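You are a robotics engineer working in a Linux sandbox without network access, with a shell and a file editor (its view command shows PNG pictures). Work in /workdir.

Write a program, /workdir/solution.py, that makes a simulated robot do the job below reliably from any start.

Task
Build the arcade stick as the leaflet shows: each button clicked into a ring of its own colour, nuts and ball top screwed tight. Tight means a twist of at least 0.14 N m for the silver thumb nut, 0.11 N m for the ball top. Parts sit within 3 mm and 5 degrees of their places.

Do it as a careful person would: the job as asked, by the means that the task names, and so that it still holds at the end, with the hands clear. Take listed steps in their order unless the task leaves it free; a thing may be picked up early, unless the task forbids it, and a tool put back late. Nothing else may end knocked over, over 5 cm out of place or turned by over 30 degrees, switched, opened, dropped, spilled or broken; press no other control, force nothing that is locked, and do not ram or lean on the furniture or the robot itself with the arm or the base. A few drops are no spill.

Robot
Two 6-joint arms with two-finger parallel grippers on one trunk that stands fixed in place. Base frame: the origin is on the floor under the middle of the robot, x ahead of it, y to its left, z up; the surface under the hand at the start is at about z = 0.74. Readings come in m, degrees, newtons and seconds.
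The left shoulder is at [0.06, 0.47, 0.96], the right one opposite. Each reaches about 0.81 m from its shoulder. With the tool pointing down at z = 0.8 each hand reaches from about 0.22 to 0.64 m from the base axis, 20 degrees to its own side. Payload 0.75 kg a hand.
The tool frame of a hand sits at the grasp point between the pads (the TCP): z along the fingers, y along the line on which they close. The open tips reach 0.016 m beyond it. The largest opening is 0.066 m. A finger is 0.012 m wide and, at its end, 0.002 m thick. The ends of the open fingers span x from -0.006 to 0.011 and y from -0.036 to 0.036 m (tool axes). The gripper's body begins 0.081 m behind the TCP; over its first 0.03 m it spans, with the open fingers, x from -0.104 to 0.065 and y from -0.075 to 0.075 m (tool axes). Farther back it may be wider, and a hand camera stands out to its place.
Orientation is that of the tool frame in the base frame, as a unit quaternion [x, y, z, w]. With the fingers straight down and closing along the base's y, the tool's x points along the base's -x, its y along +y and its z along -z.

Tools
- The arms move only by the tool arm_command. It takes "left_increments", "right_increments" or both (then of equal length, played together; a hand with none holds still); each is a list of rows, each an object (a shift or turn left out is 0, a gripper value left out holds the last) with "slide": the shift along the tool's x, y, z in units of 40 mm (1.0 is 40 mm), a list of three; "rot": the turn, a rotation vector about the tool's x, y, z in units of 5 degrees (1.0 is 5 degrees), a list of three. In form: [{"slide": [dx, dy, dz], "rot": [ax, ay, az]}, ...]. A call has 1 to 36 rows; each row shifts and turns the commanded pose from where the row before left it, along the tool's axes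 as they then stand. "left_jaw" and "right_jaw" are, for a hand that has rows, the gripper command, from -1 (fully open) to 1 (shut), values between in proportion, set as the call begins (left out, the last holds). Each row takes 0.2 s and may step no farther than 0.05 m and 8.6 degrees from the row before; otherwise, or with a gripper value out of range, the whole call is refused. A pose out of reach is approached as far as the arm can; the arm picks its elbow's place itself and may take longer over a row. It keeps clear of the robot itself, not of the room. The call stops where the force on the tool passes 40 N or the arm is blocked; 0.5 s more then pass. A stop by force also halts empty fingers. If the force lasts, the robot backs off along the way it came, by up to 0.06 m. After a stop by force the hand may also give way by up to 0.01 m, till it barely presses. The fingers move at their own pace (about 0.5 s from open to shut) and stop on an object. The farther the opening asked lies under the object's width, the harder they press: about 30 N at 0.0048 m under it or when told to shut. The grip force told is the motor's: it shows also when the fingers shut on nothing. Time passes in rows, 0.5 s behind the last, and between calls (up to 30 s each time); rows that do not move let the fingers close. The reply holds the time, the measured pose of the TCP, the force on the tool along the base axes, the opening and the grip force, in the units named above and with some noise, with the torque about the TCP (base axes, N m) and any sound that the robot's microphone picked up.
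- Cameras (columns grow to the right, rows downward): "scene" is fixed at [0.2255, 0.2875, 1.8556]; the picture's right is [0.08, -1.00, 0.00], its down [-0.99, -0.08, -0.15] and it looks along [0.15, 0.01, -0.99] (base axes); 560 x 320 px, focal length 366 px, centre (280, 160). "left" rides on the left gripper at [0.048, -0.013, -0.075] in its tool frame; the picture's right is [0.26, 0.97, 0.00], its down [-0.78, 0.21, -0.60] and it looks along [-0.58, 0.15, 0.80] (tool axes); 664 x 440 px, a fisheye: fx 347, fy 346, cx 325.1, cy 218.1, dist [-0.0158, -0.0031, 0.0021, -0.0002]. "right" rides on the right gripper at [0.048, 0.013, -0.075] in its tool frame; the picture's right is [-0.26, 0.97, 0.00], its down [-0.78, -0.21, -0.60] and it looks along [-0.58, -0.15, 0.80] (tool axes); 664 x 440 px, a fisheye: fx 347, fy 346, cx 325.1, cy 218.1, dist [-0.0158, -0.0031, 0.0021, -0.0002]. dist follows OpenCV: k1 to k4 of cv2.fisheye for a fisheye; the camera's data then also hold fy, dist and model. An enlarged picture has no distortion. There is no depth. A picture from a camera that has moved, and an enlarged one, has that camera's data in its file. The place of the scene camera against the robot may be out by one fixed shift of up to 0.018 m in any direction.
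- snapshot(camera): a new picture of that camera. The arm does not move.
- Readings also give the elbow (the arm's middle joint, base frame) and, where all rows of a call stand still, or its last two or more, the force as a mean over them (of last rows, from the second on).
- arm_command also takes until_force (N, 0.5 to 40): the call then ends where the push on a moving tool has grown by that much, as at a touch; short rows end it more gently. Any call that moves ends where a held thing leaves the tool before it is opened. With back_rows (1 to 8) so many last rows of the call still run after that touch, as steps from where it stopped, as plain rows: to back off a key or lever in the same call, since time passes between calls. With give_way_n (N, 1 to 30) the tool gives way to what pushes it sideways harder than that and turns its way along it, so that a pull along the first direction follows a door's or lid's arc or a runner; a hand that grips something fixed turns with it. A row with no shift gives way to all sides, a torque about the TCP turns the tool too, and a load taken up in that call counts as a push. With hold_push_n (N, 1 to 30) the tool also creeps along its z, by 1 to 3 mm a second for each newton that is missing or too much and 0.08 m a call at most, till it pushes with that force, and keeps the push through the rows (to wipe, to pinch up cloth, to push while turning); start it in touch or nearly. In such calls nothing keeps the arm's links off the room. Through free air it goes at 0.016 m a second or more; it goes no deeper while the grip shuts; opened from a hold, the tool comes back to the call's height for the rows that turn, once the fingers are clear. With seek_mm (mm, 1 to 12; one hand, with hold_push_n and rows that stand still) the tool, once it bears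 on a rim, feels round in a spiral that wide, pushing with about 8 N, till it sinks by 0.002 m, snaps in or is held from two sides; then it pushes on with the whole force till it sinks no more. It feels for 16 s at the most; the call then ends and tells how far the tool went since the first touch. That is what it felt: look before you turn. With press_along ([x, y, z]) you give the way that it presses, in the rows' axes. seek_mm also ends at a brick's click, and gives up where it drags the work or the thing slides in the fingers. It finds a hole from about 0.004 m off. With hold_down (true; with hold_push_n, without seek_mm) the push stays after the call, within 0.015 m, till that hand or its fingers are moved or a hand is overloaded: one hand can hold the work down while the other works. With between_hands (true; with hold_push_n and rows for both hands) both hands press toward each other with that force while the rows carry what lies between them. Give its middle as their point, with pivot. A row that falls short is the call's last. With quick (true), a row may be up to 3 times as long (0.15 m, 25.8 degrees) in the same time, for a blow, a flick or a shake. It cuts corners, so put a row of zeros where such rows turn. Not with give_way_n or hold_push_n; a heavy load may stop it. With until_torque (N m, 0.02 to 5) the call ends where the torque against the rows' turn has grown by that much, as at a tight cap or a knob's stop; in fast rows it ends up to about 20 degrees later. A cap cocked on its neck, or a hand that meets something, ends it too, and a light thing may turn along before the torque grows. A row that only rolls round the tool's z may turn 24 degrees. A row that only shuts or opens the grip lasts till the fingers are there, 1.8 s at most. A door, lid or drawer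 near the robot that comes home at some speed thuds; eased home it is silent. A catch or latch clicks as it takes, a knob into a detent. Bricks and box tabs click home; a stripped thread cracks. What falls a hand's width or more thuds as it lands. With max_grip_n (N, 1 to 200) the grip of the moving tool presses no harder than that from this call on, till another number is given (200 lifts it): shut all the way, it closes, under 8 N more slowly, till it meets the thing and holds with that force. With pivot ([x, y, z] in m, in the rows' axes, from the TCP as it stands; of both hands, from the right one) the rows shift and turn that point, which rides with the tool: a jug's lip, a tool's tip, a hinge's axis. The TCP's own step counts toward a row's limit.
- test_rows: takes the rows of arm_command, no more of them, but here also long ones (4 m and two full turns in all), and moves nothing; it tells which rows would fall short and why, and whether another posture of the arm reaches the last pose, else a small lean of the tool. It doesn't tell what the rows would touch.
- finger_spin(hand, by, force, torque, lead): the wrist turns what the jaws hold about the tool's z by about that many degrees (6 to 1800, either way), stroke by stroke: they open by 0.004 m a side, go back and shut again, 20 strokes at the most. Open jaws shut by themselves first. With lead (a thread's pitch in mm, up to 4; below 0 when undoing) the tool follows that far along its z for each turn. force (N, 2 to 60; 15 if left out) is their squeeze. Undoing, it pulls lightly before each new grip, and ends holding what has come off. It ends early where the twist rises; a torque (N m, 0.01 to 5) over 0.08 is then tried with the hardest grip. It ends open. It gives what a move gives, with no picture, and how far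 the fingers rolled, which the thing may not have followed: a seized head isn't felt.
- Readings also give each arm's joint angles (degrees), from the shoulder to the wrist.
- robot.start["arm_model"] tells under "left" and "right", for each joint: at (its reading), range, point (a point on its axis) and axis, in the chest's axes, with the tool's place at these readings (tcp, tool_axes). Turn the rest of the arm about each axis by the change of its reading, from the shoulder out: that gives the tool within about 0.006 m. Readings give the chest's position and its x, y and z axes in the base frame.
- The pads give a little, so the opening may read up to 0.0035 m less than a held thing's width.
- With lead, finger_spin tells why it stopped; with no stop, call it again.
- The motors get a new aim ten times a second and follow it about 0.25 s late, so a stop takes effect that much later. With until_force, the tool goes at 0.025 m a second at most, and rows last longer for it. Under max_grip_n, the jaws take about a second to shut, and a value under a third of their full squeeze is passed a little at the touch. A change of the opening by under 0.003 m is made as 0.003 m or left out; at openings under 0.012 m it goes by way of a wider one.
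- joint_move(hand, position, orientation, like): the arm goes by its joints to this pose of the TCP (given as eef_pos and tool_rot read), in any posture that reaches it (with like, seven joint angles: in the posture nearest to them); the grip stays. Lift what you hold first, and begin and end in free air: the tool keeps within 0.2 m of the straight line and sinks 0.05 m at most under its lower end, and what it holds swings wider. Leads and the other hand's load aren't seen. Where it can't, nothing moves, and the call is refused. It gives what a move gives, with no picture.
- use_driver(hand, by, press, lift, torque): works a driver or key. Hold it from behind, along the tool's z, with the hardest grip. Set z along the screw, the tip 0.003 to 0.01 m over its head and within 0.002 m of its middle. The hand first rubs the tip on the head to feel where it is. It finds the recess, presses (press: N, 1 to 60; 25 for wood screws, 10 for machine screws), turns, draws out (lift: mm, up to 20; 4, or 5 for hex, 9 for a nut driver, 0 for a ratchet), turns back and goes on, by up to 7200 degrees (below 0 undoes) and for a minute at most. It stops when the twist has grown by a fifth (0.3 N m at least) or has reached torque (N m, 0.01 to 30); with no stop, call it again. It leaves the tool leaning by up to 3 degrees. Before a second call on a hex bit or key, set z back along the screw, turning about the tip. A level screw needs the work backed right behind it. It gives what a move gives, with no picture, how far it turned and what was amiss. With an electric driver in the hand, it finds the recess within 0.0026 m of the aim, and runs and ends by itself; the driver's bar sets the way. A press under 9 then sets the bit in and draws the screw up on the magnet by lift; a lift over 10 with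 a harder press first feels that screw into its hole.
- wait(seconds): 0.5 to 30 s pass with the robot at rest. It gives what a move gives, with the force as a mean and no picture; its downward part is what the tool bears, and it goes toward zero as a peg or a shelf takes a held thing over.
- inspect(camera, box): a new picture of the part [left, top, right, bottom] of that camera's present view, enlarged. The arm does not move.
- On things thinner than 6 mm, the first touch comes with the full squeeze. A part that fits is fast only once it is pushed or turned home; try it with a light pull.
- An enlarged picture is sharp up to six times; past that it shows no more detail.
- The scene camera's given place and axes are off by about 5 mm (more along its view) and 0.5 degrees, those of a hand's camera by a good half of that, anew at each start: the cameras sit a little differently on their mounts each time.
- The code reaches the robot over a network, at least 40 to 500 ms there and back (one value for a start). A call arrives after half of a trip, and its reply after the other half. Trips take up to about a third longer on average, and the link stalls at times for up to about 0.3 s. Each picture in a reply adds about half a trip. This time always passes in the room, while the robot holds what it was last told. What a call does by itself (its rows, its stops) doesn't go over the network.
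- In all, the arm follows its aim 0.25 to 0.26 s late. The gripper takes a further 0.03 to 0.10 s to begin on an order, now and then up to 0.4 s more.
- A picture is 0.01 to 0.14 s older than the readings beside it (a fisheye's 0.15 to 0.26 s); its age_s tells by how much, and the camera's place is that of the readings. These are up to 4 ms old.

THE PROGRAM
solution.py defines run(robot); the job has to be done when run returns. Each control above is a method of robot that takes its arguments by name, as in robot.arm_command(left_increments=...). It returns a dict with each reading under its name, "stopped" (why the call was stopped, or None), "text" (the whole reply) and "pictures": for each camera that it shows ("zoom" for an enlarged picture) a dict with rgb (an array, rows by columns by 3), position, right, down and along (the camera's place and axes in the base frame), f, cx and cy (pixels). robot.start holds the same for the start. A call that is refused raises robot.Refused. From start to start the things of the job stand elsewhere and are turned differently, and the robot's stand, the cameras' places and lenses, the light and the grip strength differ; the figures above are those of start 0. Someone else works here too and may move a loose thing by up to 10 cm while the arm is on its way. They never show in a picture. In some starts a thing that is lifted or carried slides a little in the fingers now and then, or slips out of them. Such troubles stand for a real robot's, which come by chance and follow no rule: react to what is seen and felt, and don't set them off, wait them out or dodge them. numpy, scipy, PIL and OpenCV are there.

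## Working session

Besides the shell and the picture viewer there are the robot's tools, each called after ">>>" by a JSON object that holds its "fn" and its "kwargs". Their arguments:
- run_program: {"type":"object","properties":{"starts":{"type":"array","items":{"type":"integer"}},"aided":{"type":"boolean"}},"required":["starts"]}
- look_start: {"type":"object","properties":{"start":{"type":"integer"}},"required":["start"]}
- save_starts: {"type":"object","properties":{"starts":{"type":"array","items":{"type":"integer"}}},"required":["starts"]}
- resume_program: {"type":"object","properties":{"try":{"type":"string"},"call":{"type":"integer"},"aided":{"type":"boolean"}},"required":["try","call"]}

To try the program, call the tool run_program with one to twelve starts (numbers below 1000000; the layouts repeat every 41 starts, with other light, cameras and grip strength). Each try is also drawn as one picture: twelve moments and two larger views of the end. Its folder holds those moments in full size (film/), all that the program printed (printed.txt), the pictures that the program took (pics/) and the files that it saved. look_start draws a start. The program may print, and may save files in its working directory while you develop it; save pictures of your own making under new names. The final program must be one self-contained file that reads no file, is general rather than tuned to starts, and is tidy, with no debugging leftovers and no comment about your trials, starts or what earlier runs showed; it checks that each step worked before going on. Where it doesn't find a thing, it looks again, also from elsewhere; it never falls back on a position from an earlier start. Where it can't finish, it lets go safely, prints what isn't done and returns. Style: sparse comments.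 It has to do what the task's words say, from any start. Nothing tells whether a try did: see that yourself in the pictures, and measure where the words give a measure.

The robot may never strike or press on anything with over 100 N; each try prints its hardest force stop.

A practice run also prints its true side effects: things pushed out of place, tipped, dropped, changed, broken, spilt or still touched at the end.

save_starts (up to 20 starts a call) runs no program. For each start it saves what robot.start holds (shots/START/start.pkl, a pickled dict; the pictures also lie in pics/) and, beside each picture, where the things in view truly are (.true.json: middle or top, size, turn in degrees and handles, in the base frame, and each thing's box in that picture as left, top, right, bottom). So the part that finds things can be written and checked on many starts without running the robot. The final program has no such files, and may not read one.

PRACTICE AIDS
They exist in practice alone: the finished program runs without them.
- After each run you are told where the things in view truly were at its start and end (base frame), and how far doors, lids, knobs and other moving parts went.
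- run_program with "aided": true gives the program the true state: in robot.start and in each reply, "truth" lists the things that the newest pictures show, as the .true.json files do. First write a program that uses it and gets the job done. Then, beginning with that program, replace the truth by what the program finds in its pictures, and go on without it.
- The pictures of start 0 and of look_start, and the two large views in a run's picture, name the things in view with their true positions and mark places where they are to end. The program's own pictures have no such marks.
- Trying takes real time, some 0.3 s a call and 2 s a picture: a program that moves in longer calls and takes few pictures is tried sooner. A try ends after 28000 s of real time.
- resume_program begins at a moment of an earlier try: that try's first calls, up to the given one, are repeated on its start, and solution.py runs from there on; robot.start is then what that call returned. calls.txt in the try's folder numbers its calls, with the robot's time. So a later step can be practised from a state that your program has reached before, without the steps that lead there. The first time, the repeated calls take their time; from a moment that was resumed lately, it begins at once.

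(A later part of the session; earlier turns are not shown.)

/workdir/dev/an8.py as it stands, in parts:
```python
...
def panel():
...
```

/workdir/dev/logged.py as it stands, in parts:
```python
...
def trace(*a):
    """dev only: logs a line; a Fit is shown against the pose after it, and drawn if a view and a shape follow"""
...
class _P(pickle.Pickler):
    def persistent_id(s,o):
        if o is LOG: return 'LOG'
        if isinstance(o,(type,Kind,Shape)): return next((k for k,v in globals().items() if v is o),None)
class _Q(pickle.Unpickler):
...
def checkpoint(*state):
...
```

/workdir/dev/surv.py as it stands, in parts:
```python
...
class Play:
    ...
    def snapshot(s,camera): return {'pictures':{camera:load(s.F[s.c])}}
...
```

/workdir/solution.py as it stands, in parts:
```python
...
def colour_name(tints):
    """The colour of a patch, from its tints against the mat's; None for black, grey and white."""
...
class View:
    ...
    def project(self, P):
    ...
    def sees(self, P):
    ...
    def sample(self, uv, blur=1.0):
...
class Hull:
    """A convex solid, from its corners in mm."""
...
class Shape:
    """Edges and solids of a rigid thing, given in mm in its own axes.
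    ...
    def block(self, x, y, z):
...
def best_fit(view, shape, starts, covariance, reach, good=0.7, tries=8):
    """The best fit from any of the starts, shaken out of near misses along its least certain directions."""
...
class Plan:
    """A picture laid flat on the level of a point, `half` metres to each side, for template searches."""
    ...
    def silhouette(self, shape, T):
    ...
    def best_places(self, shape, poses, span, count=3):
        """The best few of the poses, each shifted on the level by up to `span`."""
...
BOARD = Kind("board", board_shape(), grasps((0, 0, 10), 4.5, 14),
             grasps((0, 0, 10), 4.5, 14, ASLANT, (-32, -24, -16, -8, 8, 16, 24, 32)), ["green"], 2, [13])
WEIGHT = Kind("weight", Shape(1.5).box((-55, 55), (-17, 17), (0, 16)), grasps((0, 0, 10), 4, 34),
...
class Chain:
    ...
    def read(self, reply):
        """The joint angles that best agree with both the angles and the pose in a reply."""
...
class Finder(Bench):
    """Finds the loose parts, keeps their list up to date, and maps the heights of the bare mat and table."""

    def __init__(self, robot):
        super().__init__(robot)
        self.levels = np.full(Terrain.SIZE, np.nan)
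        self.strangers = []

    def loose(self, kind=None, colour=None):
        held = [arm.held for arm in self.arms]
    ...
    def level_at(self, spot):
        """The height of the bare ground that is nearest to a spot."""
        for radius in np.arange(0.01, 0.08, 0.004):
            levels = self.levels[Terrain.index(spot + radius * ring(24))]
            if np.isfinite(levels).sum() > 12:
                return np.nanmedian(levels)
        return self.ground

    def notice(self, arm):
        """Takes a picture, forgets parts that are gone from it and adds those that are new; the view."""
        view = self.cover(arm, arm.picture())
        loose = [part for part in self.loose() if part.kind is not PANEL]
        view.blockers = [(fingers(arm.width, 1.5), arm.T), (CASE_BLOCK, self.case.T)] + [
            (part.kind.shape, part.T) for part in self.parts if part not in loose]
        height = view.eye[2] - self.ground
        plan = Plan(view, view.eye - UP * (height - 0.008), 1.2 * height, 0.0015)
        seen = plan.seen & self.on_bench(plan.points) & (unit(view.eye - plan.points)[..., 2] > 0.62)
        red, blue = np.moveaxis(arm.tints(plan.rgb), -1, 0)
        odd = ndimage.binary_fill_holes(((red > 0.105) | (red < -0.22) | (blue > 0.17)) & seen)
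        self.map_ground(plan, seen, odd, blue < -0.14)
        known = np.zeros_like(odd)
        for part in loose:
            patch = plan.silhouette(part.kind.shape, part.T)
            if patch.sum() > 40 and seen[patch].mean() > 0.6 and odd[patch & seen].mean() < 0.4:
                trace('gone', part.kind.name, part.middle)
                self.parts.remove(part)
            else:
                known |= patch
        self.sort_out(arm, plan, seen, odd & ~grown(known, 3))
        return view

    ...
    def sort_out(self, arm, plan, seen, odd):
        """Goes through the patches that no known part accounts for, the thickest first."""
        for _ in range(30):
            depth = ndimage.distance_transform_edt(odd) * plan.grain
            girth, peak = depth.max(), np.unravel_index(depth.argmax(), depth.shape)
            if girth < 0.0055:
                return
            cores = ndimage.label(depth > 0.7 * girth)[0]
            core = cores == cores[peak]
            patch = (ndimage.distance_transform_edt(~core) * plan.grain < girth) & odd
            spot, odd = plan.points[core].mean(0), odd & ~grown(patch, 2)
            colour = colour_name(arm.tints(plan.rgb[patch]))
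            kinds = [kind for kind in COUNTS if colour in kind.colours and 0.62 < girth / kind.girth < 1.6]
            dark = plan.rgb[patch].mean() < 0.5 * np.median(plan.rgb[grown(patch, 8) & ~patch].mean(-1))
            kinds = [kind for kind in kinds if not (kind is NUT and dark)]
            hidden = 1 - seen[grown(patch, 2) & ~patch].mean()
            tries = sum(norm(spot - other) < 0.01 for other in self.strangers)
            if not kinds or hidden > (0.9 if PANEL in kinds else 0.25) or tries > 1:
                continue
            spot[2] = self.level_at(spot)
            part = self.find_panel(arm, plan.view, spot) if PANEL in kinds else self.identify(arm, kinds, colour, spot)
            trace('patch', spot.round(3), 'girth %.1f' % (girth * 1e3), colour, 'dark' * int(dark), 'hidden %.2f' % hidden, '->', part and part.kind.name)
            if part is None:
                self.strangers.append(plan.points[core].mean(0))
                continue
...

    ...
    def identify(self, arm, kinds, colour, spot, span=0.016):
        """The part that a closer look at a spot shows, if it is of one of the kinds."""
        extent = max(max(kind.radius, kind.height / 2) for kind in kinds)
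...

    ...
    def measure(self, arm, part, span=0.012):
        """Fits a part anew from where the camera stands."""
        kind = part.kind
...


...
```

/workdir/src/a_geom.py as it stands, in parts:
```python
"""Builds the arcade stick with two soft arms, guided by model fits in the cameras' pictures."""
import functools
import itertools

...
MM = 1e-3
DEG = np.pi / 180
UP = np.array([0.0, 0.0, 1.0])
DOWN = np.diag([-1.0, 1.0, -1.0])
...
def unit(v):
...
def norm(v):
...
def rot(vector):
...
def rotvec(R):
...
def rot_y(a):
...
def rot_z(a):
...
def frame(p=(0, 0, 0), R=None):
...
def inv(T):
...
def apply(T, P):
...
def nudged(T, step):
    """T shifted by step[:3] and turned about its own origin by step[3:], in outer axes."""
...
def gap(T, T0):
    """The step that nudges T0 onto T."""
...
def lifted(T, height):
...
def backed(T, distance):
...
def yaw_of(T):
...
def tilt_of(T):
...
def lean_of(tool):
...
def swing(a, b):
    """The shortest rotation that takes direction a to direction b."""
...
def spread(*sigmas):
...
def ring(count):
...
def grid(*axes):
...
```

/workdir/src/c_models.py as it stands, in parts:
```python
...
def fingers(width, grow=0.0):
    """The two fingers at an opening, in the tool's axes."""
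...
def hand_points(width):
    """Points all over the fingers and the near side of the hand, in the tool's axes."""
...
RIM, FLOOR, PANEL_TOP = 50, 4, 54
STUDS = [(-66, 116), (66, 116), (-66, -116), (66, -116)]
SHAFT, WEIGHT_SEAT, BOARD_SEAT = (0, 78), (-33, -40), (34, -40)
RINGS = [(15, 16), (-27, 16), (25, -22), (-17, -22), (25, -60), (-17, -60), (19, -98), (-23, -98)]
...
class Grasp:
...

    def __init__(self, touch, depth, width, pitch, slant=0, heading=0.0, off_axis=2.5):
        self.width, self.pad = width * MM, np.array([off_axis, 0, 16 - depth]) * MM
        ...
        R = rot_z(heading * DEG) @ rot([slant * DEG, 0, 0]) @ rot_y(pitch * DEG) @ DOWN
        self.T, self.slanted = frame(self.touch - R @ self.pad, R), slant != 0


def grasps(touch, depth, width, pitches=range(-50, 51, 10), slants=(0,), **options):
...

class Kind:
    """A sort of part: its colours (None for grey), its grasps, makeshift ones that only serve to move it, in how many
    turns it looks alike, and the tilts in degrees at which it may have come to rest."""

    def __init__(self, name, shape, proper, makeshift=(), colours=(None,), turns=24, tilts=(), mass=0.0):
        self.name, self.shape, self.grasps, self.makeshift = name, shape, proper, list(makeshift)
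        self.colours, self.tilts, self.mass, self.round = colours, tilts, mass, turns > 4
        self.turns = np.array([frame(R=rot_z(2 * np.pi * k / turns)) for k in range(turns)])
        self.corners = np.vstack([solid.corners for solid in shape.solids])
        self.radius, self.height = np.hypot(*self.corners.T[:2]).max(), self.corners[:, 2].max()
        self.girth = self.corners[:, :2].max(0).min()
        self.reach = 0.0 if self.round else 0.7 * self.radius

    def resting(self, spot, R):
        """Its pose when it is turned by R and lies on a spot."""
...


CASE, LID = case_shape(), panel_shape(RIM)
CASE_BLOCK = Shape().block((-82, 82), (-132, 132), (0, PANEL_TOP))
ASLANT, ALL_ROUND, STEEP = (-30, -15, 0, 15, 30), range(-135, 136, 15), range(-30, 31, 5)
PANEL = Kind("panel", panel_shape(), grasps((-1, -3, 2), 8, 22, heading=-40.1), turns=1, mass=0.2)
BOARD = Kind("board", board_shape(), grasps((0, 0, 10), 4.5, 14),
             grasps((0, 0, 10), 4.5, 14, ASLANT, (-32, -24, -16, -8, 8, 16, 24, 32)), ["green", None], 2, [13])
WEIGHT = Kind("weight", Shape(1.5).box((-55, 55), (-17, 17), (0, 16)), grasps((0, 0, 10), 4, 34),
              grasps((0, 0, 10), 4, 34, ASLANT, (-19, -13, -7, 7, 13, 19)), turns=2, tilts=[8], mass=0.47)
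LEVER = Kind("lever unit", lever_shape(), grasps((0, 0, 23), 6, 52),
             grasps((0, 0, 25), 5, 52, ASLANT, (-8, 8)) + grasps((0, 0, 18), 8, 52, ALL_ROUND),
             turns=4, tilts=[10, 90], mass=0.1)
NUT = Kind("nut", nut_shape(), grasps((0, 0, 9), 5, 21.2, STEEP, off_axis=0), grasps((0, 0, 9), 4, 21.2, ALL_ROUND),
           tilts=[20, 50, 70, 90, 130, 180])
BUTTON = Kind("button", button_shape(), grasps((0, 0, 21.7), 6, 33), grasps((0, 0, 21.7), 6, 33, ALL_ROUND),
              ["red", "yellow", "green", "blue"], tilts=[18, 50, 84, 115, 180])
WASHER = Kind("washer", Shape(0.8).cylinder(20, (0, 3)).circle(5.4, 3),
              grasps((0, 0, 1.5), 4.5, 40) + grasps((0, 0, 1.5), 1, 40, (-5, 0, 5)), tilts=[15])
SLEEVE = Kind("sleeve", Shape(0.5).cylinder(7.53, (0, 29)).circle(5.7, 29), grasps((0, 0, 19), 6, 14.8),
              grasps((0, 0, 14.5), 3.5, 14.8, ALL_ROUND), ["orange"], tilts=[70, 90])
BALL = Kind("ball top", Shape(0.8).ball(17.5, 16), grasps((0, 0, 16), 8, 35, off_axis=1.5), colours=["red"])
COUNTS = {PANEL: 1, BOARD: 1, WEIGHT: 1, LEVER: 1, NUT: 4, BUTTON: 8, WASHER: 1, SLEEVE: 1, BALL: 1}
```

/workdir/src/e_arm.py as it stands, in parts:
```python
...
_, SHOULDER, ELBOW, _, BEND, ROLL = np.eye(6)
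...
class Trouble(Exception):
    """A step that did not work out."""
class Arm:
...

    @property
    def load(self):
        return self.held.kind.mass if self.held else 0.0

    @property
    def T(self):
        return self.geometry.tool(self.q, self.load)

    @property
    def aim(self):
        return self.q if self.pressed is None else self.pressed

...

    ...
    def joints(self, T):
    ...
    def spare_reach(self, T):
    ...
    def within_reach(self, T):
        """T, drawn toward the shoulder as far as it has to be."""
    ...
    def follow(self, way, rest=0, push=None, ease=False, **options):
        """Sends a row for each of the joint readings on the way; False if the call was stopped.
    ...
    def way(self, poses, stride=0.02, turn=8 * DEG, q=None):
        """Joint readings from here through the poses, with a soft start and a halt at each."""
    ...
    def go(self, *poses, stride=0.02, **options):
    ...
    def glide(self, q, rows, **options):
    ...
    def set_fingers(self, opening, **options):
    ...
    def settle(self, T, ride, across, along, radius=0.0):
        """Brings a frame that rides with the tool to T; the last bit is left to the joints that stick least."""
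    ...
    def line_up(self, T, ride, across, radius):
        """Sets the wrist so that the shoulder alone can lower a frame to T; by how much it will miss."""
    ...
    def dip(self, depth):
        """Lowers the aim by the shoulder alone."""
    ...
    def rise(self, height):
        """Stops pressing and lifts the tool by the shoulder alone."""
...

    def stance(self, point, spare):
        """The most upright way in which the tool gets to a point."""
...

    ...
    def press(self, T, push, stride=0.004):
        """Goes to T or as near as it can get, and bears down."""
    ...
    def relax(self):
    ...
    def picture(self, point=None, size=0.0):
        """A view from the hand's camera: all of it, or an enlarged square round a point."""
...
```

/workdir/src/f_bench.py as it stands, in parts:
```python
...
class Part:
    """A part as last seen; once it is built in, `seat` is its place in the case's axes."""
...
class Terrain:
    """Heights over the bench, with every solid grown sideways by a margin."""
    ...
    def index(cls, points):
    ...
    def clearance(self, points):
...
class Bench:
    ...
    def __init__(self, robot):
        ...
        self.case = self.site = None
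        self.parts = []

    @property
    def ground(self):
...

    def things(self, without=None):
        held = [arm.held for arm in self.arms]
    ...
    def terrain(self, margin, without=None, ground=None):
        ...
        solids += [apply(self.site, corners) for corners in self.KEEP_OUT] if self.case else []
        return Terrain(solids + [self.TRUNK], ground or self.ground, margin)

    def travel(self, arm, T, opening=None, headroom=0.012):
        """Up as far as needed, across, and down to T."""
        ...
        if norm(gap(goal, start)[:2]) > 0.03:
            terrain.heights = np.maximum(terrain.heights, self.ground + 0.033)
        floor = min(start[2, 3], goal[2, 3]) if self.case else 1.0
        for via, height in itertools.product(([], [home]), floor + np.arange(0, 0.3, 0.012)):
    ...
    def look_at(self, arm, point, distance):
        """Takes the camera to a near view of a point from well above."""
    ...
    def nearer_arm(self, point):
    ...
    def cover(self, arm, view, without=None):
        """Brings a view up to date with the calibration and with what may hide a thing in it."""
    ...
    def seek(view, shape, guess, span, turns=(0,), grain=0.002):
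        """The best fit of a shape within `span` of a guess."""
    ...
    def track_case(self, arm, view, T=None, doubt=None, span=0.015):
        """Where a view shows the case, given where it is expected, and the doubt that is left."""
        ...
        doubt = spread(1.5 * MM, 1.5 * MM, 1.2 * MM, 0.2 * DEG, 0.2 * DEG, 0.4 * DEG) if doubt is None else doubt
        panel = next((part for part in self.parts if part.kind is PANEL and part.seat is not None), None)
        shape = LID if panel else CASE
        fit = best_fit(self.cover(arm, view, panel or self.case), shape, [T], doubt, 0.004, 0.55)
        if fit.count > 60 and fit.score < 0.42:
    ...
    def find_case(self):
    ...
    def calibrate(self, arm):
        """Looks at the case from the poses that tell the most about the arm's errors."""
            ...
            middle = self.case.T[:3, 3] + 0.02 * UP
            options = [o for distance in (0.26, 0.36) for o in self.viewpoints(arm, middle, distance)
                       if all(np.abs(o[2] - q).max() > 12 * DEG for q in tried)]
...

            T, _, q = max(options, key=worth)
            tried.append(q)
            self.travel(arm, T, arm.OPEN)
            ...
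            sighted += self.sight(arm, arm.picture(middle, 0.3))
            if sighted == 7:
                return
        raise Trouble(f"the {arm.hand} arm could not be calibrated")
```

View /workdir/pics/v.png

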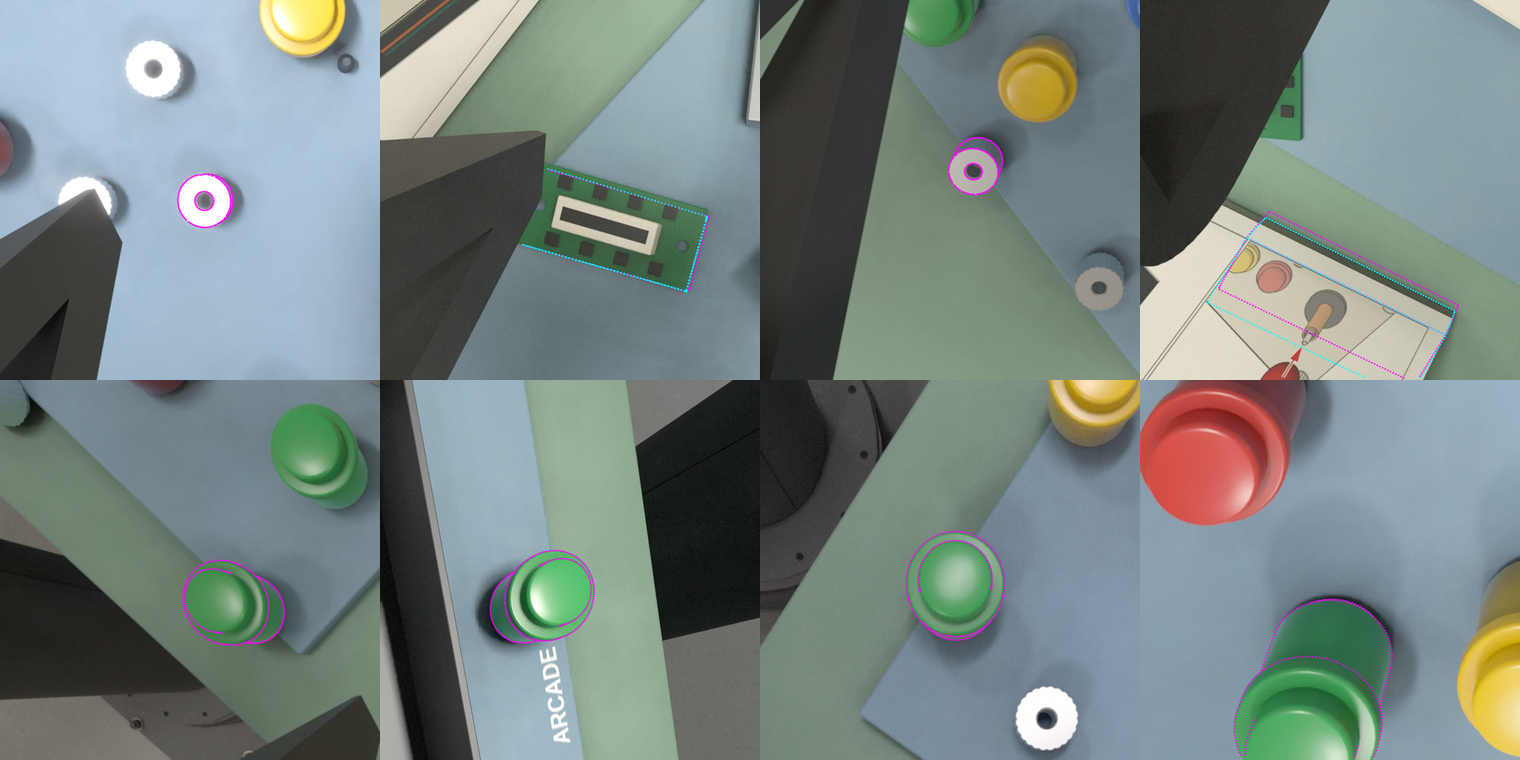

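```bash
cd /workdir && cat > src/g_find.py <<'E'


# ---------------------------------------------------------------- finding the parts

def grown(mask, cells):
    return ndimage.binary_dilation(mask, iterations=cells)


def oddities(tints, seen):
    """Where neither the mat nor the table shows."""
    red, blue = np.moveaxis(tints, -1, 0)
    odd = ((red > 0.105) | (red < -0.22) | (blue > 0.17)) & seen
    return ndimage.binary_fill_holes(odd | ndimage.binary_closing(odd, iterations=2))


class Finder(Bench):
    """Finds the loose parts, keeps their list up to date, and maps the heights of the bare mat and table."""

    def __init__(self, robot):
        super().__init__(robot)
        self.levels = np.full(Terrain.SIZE, np.nan)
        self.strangers = []

    def missing(self):
        return [kind for kind, count in COUNTS.items() if sum(part.kind is kind for part in self.parts) < count]

    def on_bench(self, points):
        x, y, _ = np.moveaxis(apply(inv(self.site), points), -1, 0)
        return (x > -0.2) & (x < np.where((y > -0.31) & (y < 0.15), 0.228, 0.37)) & (np.abs(y) < 0.6)

    def on_case(self, point):
        return bool(np.all(np.abs(apply(inv(self.case.T), point)[:2]) < (0.08, 0.13)))

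    def level_at(self, spot):
        """The height of the bare ground that is nearest to a spot."""
        for radius in np.arange(0.01, 0.08, 0.004):
            levels = self.levels[Terrain.index(spot + radius * ring(24))]
            if np.isfinite(levels).sum() > 12:
                return np.nanmedian(levels)
        return self.ground

    def notice(self, arm, sure=None):
        """Takes a picture, forgets parts that are gone from it and adds those that are new; the view."""
        view = self.cover(arm, arm.picture())
        loose = [part for part in self.loose() if part.kind is not PANEL]
        view.blockers = [(fingers(arm.width, 1.5), arm.T), (CASE_BLOCK, self.case.T), (EASEL, self.site)] + [
            (part.kind.shape, part.T) for part in self.parts if part not in loose]
        height = view.eye[2] - self.ground
        plan = Plan(view, view.eye - UP * (height - 0.008), 1.2 * height, 0.0015)
        seen = plan.seen & self.on_bench(plan.points) & (unit(view.eye - plan.points)[..., 2] > 0.62)
        tints = arm.tints(plan.rgb)
        odd = oddities(tints, seen)
        self.map_ground(plan, seen, odd, tints[..., 1] < -0.14)
        known = np.zeros_like(odd)
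        for part in loose:
            patch = plan.silhouette(part.kind.shape, part.T)
            if part is not sure and patch.sum() > 40 and seen[patch].mean() > 0.6 and odd[patch & seen].mean() < 0.35:
                trace('gone', part.kind.name, part.middle)
                self.parts.remove(part)
            else:
                known |= patch
        self.sort_out(arm, plan, seen, odd & ~grown(known, 3))
        return view

    def map_ground(self, plan, seen, odd, table):
        light = np.clip(40 * np.log(plan.rgb.sum(-1) + 24), 0, 255).astype(np.uint8)
        busy = grown(odd | (light < cv2.medianBlur(light, 15) - 12), 1)[seen]
        level, eye = self.ground - self.MAT * table[seen], plan.view.eye
        rays = plan.points[seen] - eye
        self.levels[Terrain.index(eye + rays * ((level - eye[2]) / rays[:, 2])[:, None])] = np.where(busy, np.nan, level)

    def sort_out(self, arm, plan, seen, odd):
        """Goes through the patches that no known part accounts for, the thickest first."""
        for _ in range(30):
            depth = ndimage.distance_transform_edt(odd) * plan.grain
            girth, peak = depth.max(), np.unravel_index(depth.argmax(), depth.shape)
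            if girth < 0.0055:
                return
            cores = ndimage.label(depth > 0.7 * girth)[0]
            core = cores == cores[peak]
            patch = (ndimage.distance_transform_edt(~core) * plan.grain < girth) & odd
            spot, odd = plan.points[core].mean(0), odd & ~grown(patch, 2)
            colour = colour_name(arm.tints(plan.rgb[patch]))
            dark = plan.rgb[patch].mean() < 0.5 * np.median(plan.rgb[grown(patch, 8) & ~patch].mean(-1))
            kinds = [kind for kind in COUNTS if (colour in kind.colours or colour is None and kind in (BOARD, SLEEVE))
                     and 0.62 < girth / kind.girth < 1.65 and not (kind is NUT and dark)
                     and sum(part.kind is kind and part.seat is not None for part in self.parts) < COUNTS[kind]]
            hidden = 1 - seen[grown(patch, 2) & ~patch].mean()
            tries = sum(norm(spot - other) < 0.01 for other in self.strangers)
            if not kinds or hidden > (0.9 if PANEL in kinds else 0.35) or tries > (hidden < 0.15) * 2:
                continue
            ground = np.r_[spot[:2], self.level_at(spot)]
            part = self.find_panel(arm, plan.view, ground) if PANEL in kinds else self.identify(arm, kinds, ground)
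            trace('patch', ground.round(3), 'girth %.1f' % (girth * 1e3), colour, 'dark' * int(dark), 'hidden %.2f' % hidden, '->', part and part.kind.name)
            if part:
                self.register(part)
                odd &= ~grown(plan.silhouette(part.kind.shape, part.T), 3)
            else:
                self.strangers.append(spot)

    def register(self, part):
        stale = [other for other in self.loose(part.kind)
                 if COUNTS[part.kind] == 1 or norm(other.middle - part.middle) < 1.5 * part.kind.girth]
        self.parts = [other for other in self.parts if other not in stale] + [part]

    def find_panel(self, arm, view, spot):
        if PANEL in self.missing():
            guess = frame([*spot[:2], self.ground + 0.02])
            fit = self.seek(self.cover(arm, view), PANEL.shape, guess, 0.11, np.arange(0, 360, 5) * DEG, 0.003)
            trace('panel', '', '', fit, guess, view, PANEL.shape)
            if fit.score > 0.5 and fit.count > 350:
                return Part(PANEL, frame(fit.T[:3, 3], rot_z(yaw_of(fit.T))) if tilt_of(fit.T) < 3 * DEG else fit.T)

    def identify(self, arm, kinds, spot, span=0.014):
        """The part that a closer look at a spot shows, if it is of one of the kinds."""
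        extent = max(max(kind.radius, kind.height / 2) for kind in kinds)
        view = self.cover(arm, arm.picture(spot + 0.01 * UP, 2 * (extent + span)))
        plan, best = Plan(view, spot + 0.01 * UP, 2 * extent + span, 0.001), (0.0, None)
        tints = arm.tints(plan.rgb)
        odd = oddities(tints, plan.seen)
        for tipped, kind in itertools.product((False, True), kinds):
            if tipped and (best[0] > 0.17 or not kind.tilts):
                continue
            fit = self.fit_resting(view, kind, spot, span, tipped)
            outline = plan.silhouette(kind.shape, fit.T)
            inside, beside = outline & plan.seen, grown(outline, 5) & ~grown(outline, 2) & plan.seen
            whole = fit.count > 0.6 * len(kind.shape.outline(apply(inv(fit.T), view.eye)))
            if not (whole and inside.any() and beside.any()) or tipped and kind.round and tilt_of(fit.T) < 11 * DEG:
                continue
            filled = 0.55 if self.on_case(spot) else odd[inside].mean() - odd[beside].mean()
            merit = fit.score - kind.passing - 0.04 * tipped - 0.5 * max(0.0, 0.55 - filled)
            colour = colour_name(tints[inside])
            trace('  ident', kind.name, 'tilt %.0f filled %.2f merit %.2f %s' % (tilt_of(fit.T) / DEG, filled, merit, colour), fit, frame(spot, fit.T[:3, :3]), view, kind.shape)
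            if merit > best[0] and colour in kind.colours:
                best = merit, Part(kind, fit.T, colour)
        return best[1]

    def fit_resting(self, view, kind, spot, span, tipped):
        """The best fit of a part that stands, or else lies, within `span` of a spot."""
        span += 0.4 * kind.reach
        plan = Plan(view, spot + 0.01 * UP, span + 1.3 * max(kind.radius, kind.height), kind.shape.pitch * 0.7 * MM)
        if tipped:
            headings = np.arange(0, 360, 15 if kind.round else 8) * DEG
            groups = [[kind.resting(spot, rot_z(heading) @ rot([tilt * DEG, 0, 0]))
                       for heading in headings[:1 if tilt == 180 else None]] for tilt in kind.tilts]
        else:
            spins = [0] if kind.round else np.arange(0, 360 / len(kind.turns), 5) * DEG
            levels = [spot[2]] if self.on_case(spot) else self.ground + np.array([0, -self.MAT, *kind.stands])
            groups = [[kind.resting(np.r_[spot[:2], level], rot_z(spin)) for spin in spins] for level in levels]
        starts = [T for poses in groups for T in plan.best_places(kind.shape, poses, span) or poses[:1]]
        slant = (10 if tipped else 0.5) * DEG
        return best_fit(view, kind.shape, starts, spread(0.005, 0.005, 0.004, slant, slant, 10 * DEG), 0.003, 0.55, 3)

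    def survey(self, enough, near, distance):
        """Looks over the bench from a point outward, till it has seen enough."""
        spots = apply(self.site, grid(np.arange(-0.18, 0.36, 0.04), np.arange(-0.56, 0.57, 0.04), [0]))
        spots, self.strangers = spots[self.on_bench(spots)], []
        while not enough():
            spots = spots[self.terrain(0.002).heights[Terrain.index(spots)] < self.ground + 0.02]
            if not len(spots):
                break
            apart = np.linalg.norm(spots[:, None] - spots, axis=-1)
            x, y, _ = np.abs(apply(inv(self.site), spots)).T
            worth = (apart < 0.35 * distance) @ np.where((x < 0.2) & (y < 0.46), 1, 0.15)
            best = np.argmax(np.log(worth) - np.linalg.norm((spots - near)[:, :2], axis=1) / 0.2)
            near, done = spots[best], apart[best] < 0.045
            arm = self.nearer_arm(near)
            if self.look_at(arm, near, distance):
                view = self.notice(arm)
                clear = np.mean([view.sees(spots + 0.035 * side) for side in ring(8)], 0) > 0.7
                done |= clear & view.sees(spots) & (unit(view.eye - spots)[:, 2] > 0.72)
            trace('survey', arm.hand, apply(inv(self.site), near).round(2), 'left', (~done).sum(), [k.name for k in self.missing()])
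            spots = spots[~done]

    def search_case(self, kind, near):
        """Looks for a part that has fallen into the case or onto the panel."""
        level = PANEL_TOP if self.lid else FLOOR
        spots = apply(self.case.T, grid((-52, 0, 52), (-104, -52, 0, 52, 104), [level]) * MM)
        for spot in sorted(spots, key=lambda spot: norm(spot - near)):
            arm = self.nearer_arm(spot)
            part = self.look_at(arm, spot, 0.22) and self.identify(arm, [kind], spot, 0.036)
            if part and all(other.kind is not kind or norm(other.middle - part.middle) > kind.girth
                            for other in self.parts):
                return self.register(part)

    def measure(self, arm, part, slant=0.5 * DEG, span=0.012):
        """Fits a part anew from where the camera stands."""
        kind = part.kind
        view = self.cover(arm, arm.picture(part.middle, 2 * (max(kind.radius, kind.height / 2) + span)), part)
        turns = (0,) if kind.round else np.arange(-6, 7, 3) * DEG
        plan = Plan(view, part.middle, kind.radius + span + kind.height, kind.shape.pitch * 0.7 * MM)
        poses = [frame(part.T[:3, 3], rot_z(turn) @ part.T[:3, :3]) for turn in turns]
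        slant = slant if tilt_of(part.T) < 3 * DEG else 5 * DEG
        doubt = spread(0.004, 0.004, 0.003, slant, slant, 5 * DEG)
        fit = best_fit(view, kind.shape, plan.best_places(kind.shape, poses, span) + [part.T], doubt, 0.0025, 0.55)
        trace('measure', kind.name, '', fit, part.T, view, kind.shape)
        return fit

    def confirm(self, arm, part):
        """Brings a part's place, and what lies round it, up to date from a hand that hovers over it."""
        fit = self.measure(arm, part)
        if fit.score < part.kind.passing:
            self.parts.remove(part)
            self.strangers = []
            self.notice(arm)
            raise Trouble(f"the {part.kind.name} is not where it was")
        part.T = fit.T
        self.notice(arm, part)
        if part not in self.parts:
            raise Trouble(f"the {part.kind.name} shows in two places")
E
cat > src/h_handle.py <<'E'


# ---------------------------------------------------------------- taking and setting down

class Handler(Finder):
    """Takes parts up, hands them on over the mat where one arm cannot do the whole way, and seats them."""

    def easiest(self, arm, kind, pose, tool, width, terrains, rise=0.0):
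        """Of the turns in which a part looks alike, the one that suits a tool's frame best: cost, pose and opening."""
        poses = kind.alike(pose)
        tools = poses @ tool
        above = tools + frame(rise * UP) - np.eye(4)
        spare = np.min([arm.spare_reach(T) for T in (tools, above, backed(tools, 0.02))], 0)
        outward = unit((pose[:3, 3] - arm.chain.shoulder) * [1, 1, 0])
        lean, roll = np.arccos(np.clip([-tools[:, 2, 2], -tools[:, :3, 0] @ outward], -1, 1))
        costs = lean / (12 * DEG) + np.maximum(0.03 - spare, 0) / 0.012 + (roll / (130 * DEG)) ** 4
        costs[(spare < 0.005) | (lean > 60 * DEG)] = np.inf
        best = np.inf, None, None
        for k in np.argsort(costs):
            for penalty, (play, terrain) in enumerate(itertools.product((0.006, 0.0035), terrains)):
                if costs[k] + penalty >= best[0]:
                    break
                opening = min(width + 2 * play, arm.OPEN)
                body = hand_points(opening)
                if all(terrain.clearance(apply(T, body)) > 0 for T in (tools[k], backed(tools[k], 0.025))):
                    q = arm.geometry.joints(tools[k], spare=0.005)
                    if q is not None and abs(q[3]) < 75 * DEG and abs(q[5]) < 165 * DEG:
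                        cost = costs[k] + penalty + (4 if rise else 1) * max(arm.strain(q, kind.mass), 0)
                        best = min(best, (cost, poses[k], opening), key=lambda option: option[0])
                    break
        return best

    def terrains(self, part):
        """The things round a part with a wide and with a narrow margin."""
        lowest = apply(part.T, part.kind.corners)[:, 2].min()
        ground = min(self.ground, lowest, self.level_at(part.middle)) - 0.001
        return [self.terrain(margin, part, ground) for margin in (0.006, 0.002)]

    def costs(self, kind, choices, pose, terrains, rise=0.0):
        """What each choice of an arm and a grasp would cost for a part in a pose."""
        return np.array([self.easiest(arm, kind, pose, grasp.T, grasp.width, terrains, rise)[0] + grasp.drawback
                         if not rise or grasp in kind.grasps else np.inf for arm, grasp in choices])

    def resting_places(self, part):
        """Free and even spots, for the part standing and, if it is upside down, also lying."""
        kind, terrain, places = part.kind, self.terrain(0.02, part, self.ground - self.MAT), []
        spots = apply(self.site, grid(np.arange(-0.165, 0.2, 0.033), np.arange(-0.42, 0.43, 0.035), [0]))
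        spots[:, 2] = self.levels[Terrain.index(spots)]
        standing = [rot_z(turn * DEG) for turn in range(0, 180, 180 if kind.round else 45)]
        lying = [rot_z(turn * DEG) @ rot_y(90 * DEG) for turn in range(0, 360, 45) if tilt_of(part.T) > 100 * DEG]
        points = kind.shape.samples[::3, :3]
        for turns in (standing, lying):
            free = []
            for spot, R in itertools.product(spots[np.isfinite(spots[:, 2])], turns):
                T = kind.resting(spot, R)
                body = apply(T, points)
                levels = self.levels[Terrain.index(body + 0.008 * unit((body - spot) * [1, 1, 0]))]
                if np.mean(np.abs(levels - spot[2]) < 0.002) > 0.95 and terrain.clearance(body) > -0.003:
                    free.append(T)
            for y, count in ((0, 24), (0.4, 12), (-0.4, 12)):
                free.sort(key=lambda T: norm(T[:2, 3] - [0.3, y]))
                places, free = places + free[:count], free[count:]
        return places

    def next_move(self, part, goal, rise, fussy):
        """The arm, its grasp and the place for the first move on the easiest route to the goal."""
        kind, terrains, relay = part.kind, self.terrains(part), 3.0
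        for offered in (kind.grasps, kind.grasps + kind.makeshift):
            choices = list(itertools.product(self.arms, offered))
            start = self.costs(kind, choices, part.T, terrains)
            if start.min() < (3 if kind.round else 8) and tilt_of(part.T) < 25 * DEG:
                break
        end = fussy * self.costs(kind, choices, goal, terrains, rise)
        if tilt_of(part.T) < 100 * DEG:
            useful = np.isfinite(start) | np.isfinite(end)
            choices, start, end = list(itertools.compress(choices, useful)), start[useful], end[useful]
        places, tables, rest = [goal], [end], np.zeros(1)
        if len(choices) and not (start + end).min() < start.min() + end.min() + relay:
            places += self.resting_places(part)
            tables = np.array([end] + [self.costs(kind, choices, place, terrains) for place in places[1:]])
            moves = (tables[:, None] + tables[None]).min(-1) + relay
            rest = np.r_[0, np.full(len(places) - 1, np.inf)]
            for _ in range(3):
                rest = np.minimum(rest, (moves + rest).min(1))
        total = start + np.array(tables) + rest[:, None]
        if not np.isfinite(total).any():
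            raise Trouble(f"the {kind.name} cannot be brought to its place")
        place, choice = np.unravel_index(total.argmin(), total.shape)
        trace('route', kind.name, choices[choice][0].hand, (rotvec(choices[choice][1].T[:3, :3] @ DOWN) / DEG).round(), part.T[:3, 3].round(3), places[place][:3, 3].round(3), 'relay %d' % len(places) * bool(place), total.min())
        return *choices[choice], places[place]

    def take(self, arm, part, grasp):
        """Picks a part up; False if a closer look shows that the grasp does not suit."""
        kind = part.kind
        for attempt in range(4):
            _, pose, opening = self.easiest(arm, kind, part.T, grasp.T, grasp.width, self.terrains(part))
            if pose is None:
                return False
            tool = pose @ grasp.T
            top = part.middle[2] if kind is LEVER and attempt else apply(part.T, kind.corners)[:, 2].max()
            hover = arm.within_reach(backed(tool, (top + 0.034 - tool[2, 3]) / -tool[2, 2]))
            miss = gap(hover, arm.T)
            if attempt and norm(miss[:3]) < 0.012 and norm(miss[3:]) < 20 * DEG:
                break
            self.travel(arm, hover, arm.OPEN)
            self.confirm(arm, part)
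        arm.go(hover, opening=opening)
        pads = frame(grasp.pad)
        arm.settle(backed(tool, 0.008) @ pads, pads, 0.0015, 0.003)
        arm.settle(tool @ pads, pads, 0.001, 0.0015)
        trace('grasp', gap(arm.T, tool), 'opening', opening, 'lift', arm.lift)
        if arm.T[2, 3] > tool[2, 3] + 0.0035 and kind.round:
            self.snags += [apply(arm.T, solid.corners[:4]) + 0.002 * UP for solid in fingers(opening).solids[::2]]
            raise Trouble(f"something is in the fingers' way at the {kind.name}")
        arm.set_fingers(0.0)
        trace('width', arm.width)
        if not -0.005 < arm.width - grasp.width < 0.002 + 0.003 * grasp.slanted:
            self.let_go(arm, opening)
            raise Trouble(f"the fingers missed the {kind.name}")
        arm.held, arm.grasp, arm.grip = part, grasp, inv(arm.T) @ pose
        arm.grip[1, 3] -= apply(arm.grip, grasp.touch)[1]
        self.hoist(arm)
        self.check_grip(arm, arm.picture())
        return True

    def hoist(self, arm):
        """Lifts the held part clear. Where the shoulder stalls under it, the elbow lifts and the wrist curls it in."""
        if arm.strain(arm.q, arm.load) < 0.3:
            return arm.go(arm.within_reach(lifted(arm.T, 0.022)), stride=0.006)
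        body, before = arm.body(), arm.q
        arm.glide(before + (BEND - ELBOW) * min(before[2] - 20 * DEG, 16 * DEG) - SHOULDER * DEG, 6, push=0)
        for _ in range(16):
            q, points = arm.q, apply(arm.T, body)
            strain = arm.strain(q, arm.load)
            if strain < 0 or arm.empty:
                break
            stalled, before = q[1] > before[1] - 0.6 * DEG, q
            terrain = self.terrain(0.008, ground=min(points[:, 2].min() - 0.008, self.ground + 0.07))
            room = min(terrain.clearance(points), 0.008) - 0.001
            steps = [((ELBOW - BEND) * flex + BEND * curl) * DEG for flex in range(-4, 15, 2)
                     for curl in ((0, 4, 8, 12) if stalled else (0, 4))]
            steps = [step for step in steps if (q + step)[4] < 123 * DEG and (q + step)[2] > 17 * DEG
                     and terrain.clearance(apply(arm.geometry.tool(q + step, arm.load), body)) > room]
            step = min(steps, key=lambda step: arm.strain(q + step, arm.load), default=0)
            arm.glide(np.where(SHOULDER, q - (2.5 if strain < 1.1 else 0.5) * DEG, arm.aim + step), 4, push=0)
            trace('hoist', (arm.q / DEG)[[1, 2, 4]].round(1), arm.strain(arm.q, arm.load), arm.T[2, 3])

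    def check_grip(self, arm, view):
        """Measures how the part sits between the fingers."""
        part, R = arm.held, block_diag(arm.T[:3, :3], arm.T[:3, :3])
        if arm.empty:
            raise Trouble(f"the {part.kind.name} slipped out")
        del self.cover(arm, view, part).blockers[1:]
        doubt = R @ spread(0.002, 0.0005, 0.002, 1.5 * DEG, 4 * DEG, 1.5 * DEG) @ R.T
        fit = best_fit(view, part.kind.shape, [arm.T @ arm.grip], doubt, 0.003, 0.55)
        trace('grip', part.kind.name, '', fit, arm.T @ arm.grip, view, part.kind.shape)
        if fit.score > part.kind.passing and not arm.grasp.slanted:
            arm.grip = inv(arm.T) @ fit.T

    def let_go(self, arm, opening):
        """Opens the fingers a little, draws back till there is room, and opens them wide."""
        if arm.held:
            arm.held.T = arm.T @ arm.grip
        arm.held = None
        arm.relax()
        arm.set_fingers(opening)
        terrain, clear = self.terrain(0.004), arm.within_reach(backed(arm.T, 0.025))
        while terrain.clearance(apply(clear, hand_points(arm.OPEN))) < 0.008 and clear[2, 3] < arm.T[2, 3] + 0.1:
            clear = arm.within_reach(lifted(clear, 0.01))
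        arm.go(arm.within_reach(backed(arm.T, 0.025)), clear, stride=0.012)
        arm.set_fingers(arm.OPEN)

    def carry(self, arm, place, rise):
        """Carries the held part to `rise` over a place; the place, turned to suit, and the opening for letting go."""
        part, terrains = arm.held, self.terrains(arm.held)
        for tool, allowance in itertools.product((inv(arm.grip), arm.grasp.T), (0, 0.002, 0.008)):
            raised = lifted(place, allowance)
            _, pose, opening = self.easiest(arm, part.kind, raised, tool, arm.grasp.width, terrains, rise)
            if pose is not None:
                self.travel(arm, arm.within_reach(lifted(pose, rise) @ inv(arm.grip)))
                return lifted(pose, -allowance), opening
        raise Trouble(f"the {part.kind.name} sits badly in the hand")

    def set_down(self, arm, place):
        pose, opening = self.carry(arm, place, 0.015)
        self.check_grip(arm, arm.picture())
        arm.settle(lifted(pose, 0.004 + 0.008 * arm.grasp.slanted), arm.grip, 0.003, 0.003)
        arm.press(pose @ inv(arm.grip), 2)
        part = arm.held
        self.let_go(arm, opening)
        part.T = frame([*part.T[:2, 3], pose[2, 3]], pose[:3, :3])

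    def put_away(self, arm):
        """Sets the held part down on a free spot, or else where it came from."""
        part, terrains = arm.held, self.terrains(arm.held)
        options = [(self.easiest(arm, part.kind, place, inv(arm.grip), arm.grasp.width, terrains)[0], place)
                   for place in self.resting_places(part)]
        self.set_down(arm, min(options + [(20, part.T)], key=lambda option: option[0])[1])

    def fetch(self, part, goal, rise, fussy=1.0):
        """Takes a part into the hand that can bring it to its goal."""
        for _ in range(7):
            arm, grasp, place = self.next_move(part, goal, rise, fussy)
            if self.take(arm, part, grasp):
                if place is goal:
                    return arm
                self.set_down(arm, place)
        raise Trouble(f"the {part.kind.name} did not get near its place")

    def offer(self, arm, seat, entry, pose):
        """Lowers the part to just over its guide, steered by what the camera sees of both; where it has to go."""
        case, doubt = self.case.T, None
        turn = inv(case @ seat)[:3, :3] @ pose[:3, :3]
        for height in (0.014, 0.006, None):
            view = arm.picture()
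            self.check_grip(arm, view)
            case, doubt = self.track_case(arm, view, case, doubt)
            pose = case @ seat @ frame(R=turn)
            if height and (arm.T @ arm.grip)[2, 3] > pose[2, 3] + entry + height + 0.003:
                arm.go(lifted(pose, entry + height) @ inv(arm.grip), stride=0.012)
        if not arm.settle(lifted(pose, entry + 0.006), arm.grip, 0.004, 0.0035, arm.held.kind.reach):
            raise Trouble(f"the {arm.held.kind.name} could not be lined up")
        return pose

    def sink(self, arm, pose, level, free):
        """Lowers the part, down to a level by the shoulder alone, till it bears on something; its height then."""
        aim = None
        for _ in range(16):
            height = (arm.T @ arm.grip)[2, 3] - pose[2, 3]
            trace('   sink', gap(arm.T @ arm.grip, pose), arm.lift - free)
            if arm.empty:
                raise Trouble(f"the {arm.held.kind.name} slipped out")
            if arm.pressed is not None and arm.lift - free > 4.5 or arm.stopped or height < -0.004:
                break
            if aim is None and height > level - 0.0025:
                arm.dip(height - level + 0.0035)
            else:
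                aim = (height if aim is None else aim) - np.clip(height + 0.002, 0.003, 0.006)
                arm.follow(arm.way([lifted(pose, aim) @ inv(arm.grip)], 0.004, q=arm.pressed), 0, 0)
        return height

    def insert(self, arm, pose, entry, catch, home):
        """Taps round the likeliest spots till the part goes into its guide and sinks to less than `home` over `pose`."""
        spots = grid(*[np.arange(-4.5, 4.6, 0.3) * MM] * 2)
        apart, radius = np.linalg.norm(spots[:, None] - spots, axis=-1), np.linalg.norm(spots, axis=1)
        prior = np.exp(-0.5 * (radius / 0.0008) ** 2) + 0.03 * (radius < 0.003)
        belief, level, centre, free = prior, entry, np.zeros(2), arm.lift
        for _ in range(12):
            aim = centre + spots[np.argmax(1 / (1 + (apart / catch) ** 4) @ belief)]
            target = nudged(pose, np.r_[aim, 0, 0, 0, 0])
            landing = aim + arm.line_up(lifted(target, level), arm.grip, 0.45 * catch, arm.held.kind.reach)
            trace('tap', aim * 1e3, landing * 1e3)
            height = self.sink(arm, target, level, free)
            if height < home:
                return target
            if height < level - 0.004:
                belief, centre, catch = prior, aim, 0.0008
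            else:
                belief = belief * (1 - 0.9 / (1 + (np.linalg.norm(centre + spots - landing, axis=1) / catch) ** 4))
            level = height + 0.0005
            for _ in range(4):
                height = (arm.T @ arm.grip)[2, 3] - pose[2, 3]
                if height < level + 0.0015:
                    arm.rise(level + 0.004 - height)
        raise Trouble(f"the {arm.held.kind.name} did not go in")
E
cat > src/i_build.py <<'E'


# ---------------------------------------------------------------- the job

class Place:
    """Where a part belongs in the case's axes (mm). It is brought to `short` above that; from there, `entry` is the
    height at which it meets its guide, `rise` the one to come in at, `catch` how far the guide may be missed, and
    `home` the height under which it has gone in. A part with a `torque` is screwed on, at first for `free` degrees
    in long strokes."""

    def __init__(self, kind, at, z, entry, rise, catch, home, short=0.0, yaw=0, torque=0.0, free=0):
        self.kind, self.torque, self.free, self.short = kind, torque, free * DEG, short * MM
        self.seat = frame(np.array([*at, z]) * MM, rot_z(yaw * DEG))
        self.stop = lifted(self.seat, self.short)
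        self.entry, self.rise, self.catch, self.home = np.array([entry, rise, catch, home]) * MM
        self.colour, self.part, self.done, self.turned, self.twists, self.presses = None, None, False, 0.0, [], 0

    def __str__(self):
        x, y = self.seat[:2, 3] / MM
        return f"the {self.kind.name} at ({x:.0f}, {y:.0f}) mm in the case"


def leaflet():
    """The places in the order of the leaflet's steps."""
    return [Place(BOARD, BOARD_SEAT, 7.7, 7.3, 55, 1.1, 3.5, yaw=90),
            Place(WEIGHT, WEIGHT_SEAT, FLOOR, 6, 58, 1.6, 2.8, yaw=90),
            Place(LEVER, SHAFT, FLOOR, 12, 58, 1.8, 5),
            Place(PANEL, (0, 0), RIM, 16, 58, 1.1, 5),
            *[Place(NUT, at, PANEL_TOP, 6, 20, 1.6, 3, short=6, torque=0.14, free=1400) for at in STUDS],
            *[Place(BUTTON, at, PANEL_TOP - 20.1, 12.1, 26, 2.5, 5, short=8) for at in RINGS],
            Place(WASHER, SHAFT, PANEL_TOP, 37, 50, 1.8, 16, short=6),
            Place(SLEEVE, SHAFT, PANEL_TOP + 3, 40, 54, 1.8, 4),
            Place(BALL, SHAFT, PANEL_TOP + 32, 5, 20, 1.6, 3, short=6, torque=0.11)]


class Builder(Handler):
    """Builds the parts in, one place after the other."""

    TIPS = frame([0.0036, 0, 0.016])

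    def __init__(self, robot):
        super().__init__(robot)
        self.places, self.focus = leaflet(), None

    def build(self):
        self.find_case()
        for arm in self.arms:
            self.calibrate(arm)
        self.focus = apply(self.site, [0, 0.3, 0])
        self.survey(lambda: not self.missing(), self.focus, 0.3)
        for place in self.places:
            self.fill(place)

    def fill(self, place):
        for _ in range(8):
            try:
                if place.kind is BUTTON and not place.colour:
                    self.read_rings()
                if not place.part:
                    self.put_in(place)
                if place.kind is BUTTON:
                    self.click(place)
                elif place.torque:
                    self.screw(place)
                place.done = True
                return
            except (Trouble, self.robot.Refused) as trouble:
                print(f"{trouble}; trying again")
                self.recover()
        raise Trouble(f"too many tries for {place}")

    def recover(self):
        """Gets the hands free and clear, and finds out where the case stands now."""
        for arm in self.arms:
            with contextlib.suppress(Trouble):
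                self.free_hand(arm)
        arm = self.arm_for(self.case.T[:3, 3])
        for distance, span in ((0.26, 0.015), (0.33, 0.06)):
            with contextlib.suppress(Trouble):
                if self.look_at(arm, self.case.T[:3, 3], distance):
                    self.track_case(arm, arm.picture(self.case.T[:3, 3], 0.34), span=span)
                    return

    def free_hand(self, arm):
        if arm.parked:
            return
        self.focus = arm.T[:3, 3]
        if arm.held and arm.empty:
            self.parts.remove(arm.held)
            arm.held = None
        if not arm.held:
            return self.let_go(arm, min(arm.width + 0.008, arm.OPEN))
        arm.relax()
        if self.on_case(arm.T[:3, 3]):
            low = apply(arm.T, arm.body())[:, 2].min()
            arm.go(arm.within_reach(lifted(arm.T, max(self.ground + 0.105 - low, 0.002))), stride=0.008)
        else:
            self.hoist(arm)
        self.put_away(arm)

    def arm_for(self, point):
        return min(self.arms, key=lambda arm: lean_of(arm.stance(point)) + 2 * DEG * arm.parked)

    def read_rings(self):
        """Takes the colour of each ring from pictures of the panel."""
        middle = apply(self.case.T, np.array([0, -41, PANEL_TOP]) * MM)
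        arm, places = self.arm_for(middle), [place for place in self.places if place.kind is BUTTON]
        for distance in (0.22, 0.28, 0.18):
            if all(place.colour for place in places) or not self.look_at(arm, middle, distance):
                continue
            view = arm.picture(middle, 0.24)
            case, _ = self.track_case(arm, view)
            for place in places:
                points = apply(case, ring(36) * 0.0172 + [*place.seat[:2, 3], PANEL_TOP * MM])
                points = points[view.sees(points)]
                colour = len(points) > 12 and colour_name(arm.tints(view.sample(view.project(points))))
                place.colour = place.colour or (colour if colour in BUTTON.colours else None)
        trace('rings', [place.colour for place in places])
        if not all(place.colour for place in places):
            raise Trouble("the rings' colours could not be told")

    def choose(self, place):
        """The handiest loose part for a place; it is looked for if none is known."""
        def known():
            return self.loose(place.kind, place.colour)

        for distance in (0.27, 0.21):
            if not known() and self.on_case(self.focus):
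                self.search_case(place.kind, self.focus)
            self.survey(known, self.focus, distance)
            self.focus = self.focus if known() else self.case.T[:3, 3]
        if not known():
            raise Trouble(f"no {place.kind.name} was found")
        goal = apply(self.case.T, place.seat[:3, 3])
        return min(known(), key=lambda part: norm(part.middle - goal) + 0.1 * tilt_of(part.T))

    def put_in(self, place):
        part = self.choose(place)
        arm = self.fetch(part, self.case.T @ place.stop, place.rise, 3 if place.torque else 1)
        pose, opening = self.carry(arm, self.case.T @ place.stop, place.rise)
        pose = self.offer(arm, place.stop, place.entry, pose)
        pose = self.insert(arm, pose, place.entry, place.catch, place.home)
        seat = place.seat @ frame(R=rot_z(yaw_of(inv(self.case.T @ place.seat) @ pose)))
        if place.torque:
            place.turned, place.twists = 0.0, []
            self.stroke(arm, place, min(arm.roll + 2 * self.sweep(arm.T), 160 * DEG))
        self.let_go(arm, opening)
        self.examine(arm, part, seat, place.short if place.torque else 0.0)
        place.part = part

    def examine(self, arm, part, seat, proud):
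        """Checks in a picture that a part lies on its seat, or stands as much proud of it as it may."""
        part.T = self.case.T @ lifted(seat, proud)
        case, _ = self.track_case(arm, arm.picture())
        expected = part.T = case @ lifted(seat, proud)
        fit = self.measure(arm, part, 0.5 * DEG if part.kind.round else 3 * DEG, 0.004)
        miss = gap(fit.T, expected)
        if fit.score < part.kind.passing - 0.08:
            self.parts.remove(part)
            raise Trouble(f"the {part.kind.name} does not show in its place")
        if norm(miss[:2]) > 0.003 or miss[2] > (0.0045 if part.kind.round else 0.003) or norm(miss[3:]) * part.kind.reach > 0.003:
            part.T = fit.T
            raise Trouble(f"the {part.kind.name} is not on its seat")
        part.T, part.seat = self.case.T @ seat, seat

    def click(self, place):
        """Presses a button with the finger tips, harder and harder, till it snaps in."""
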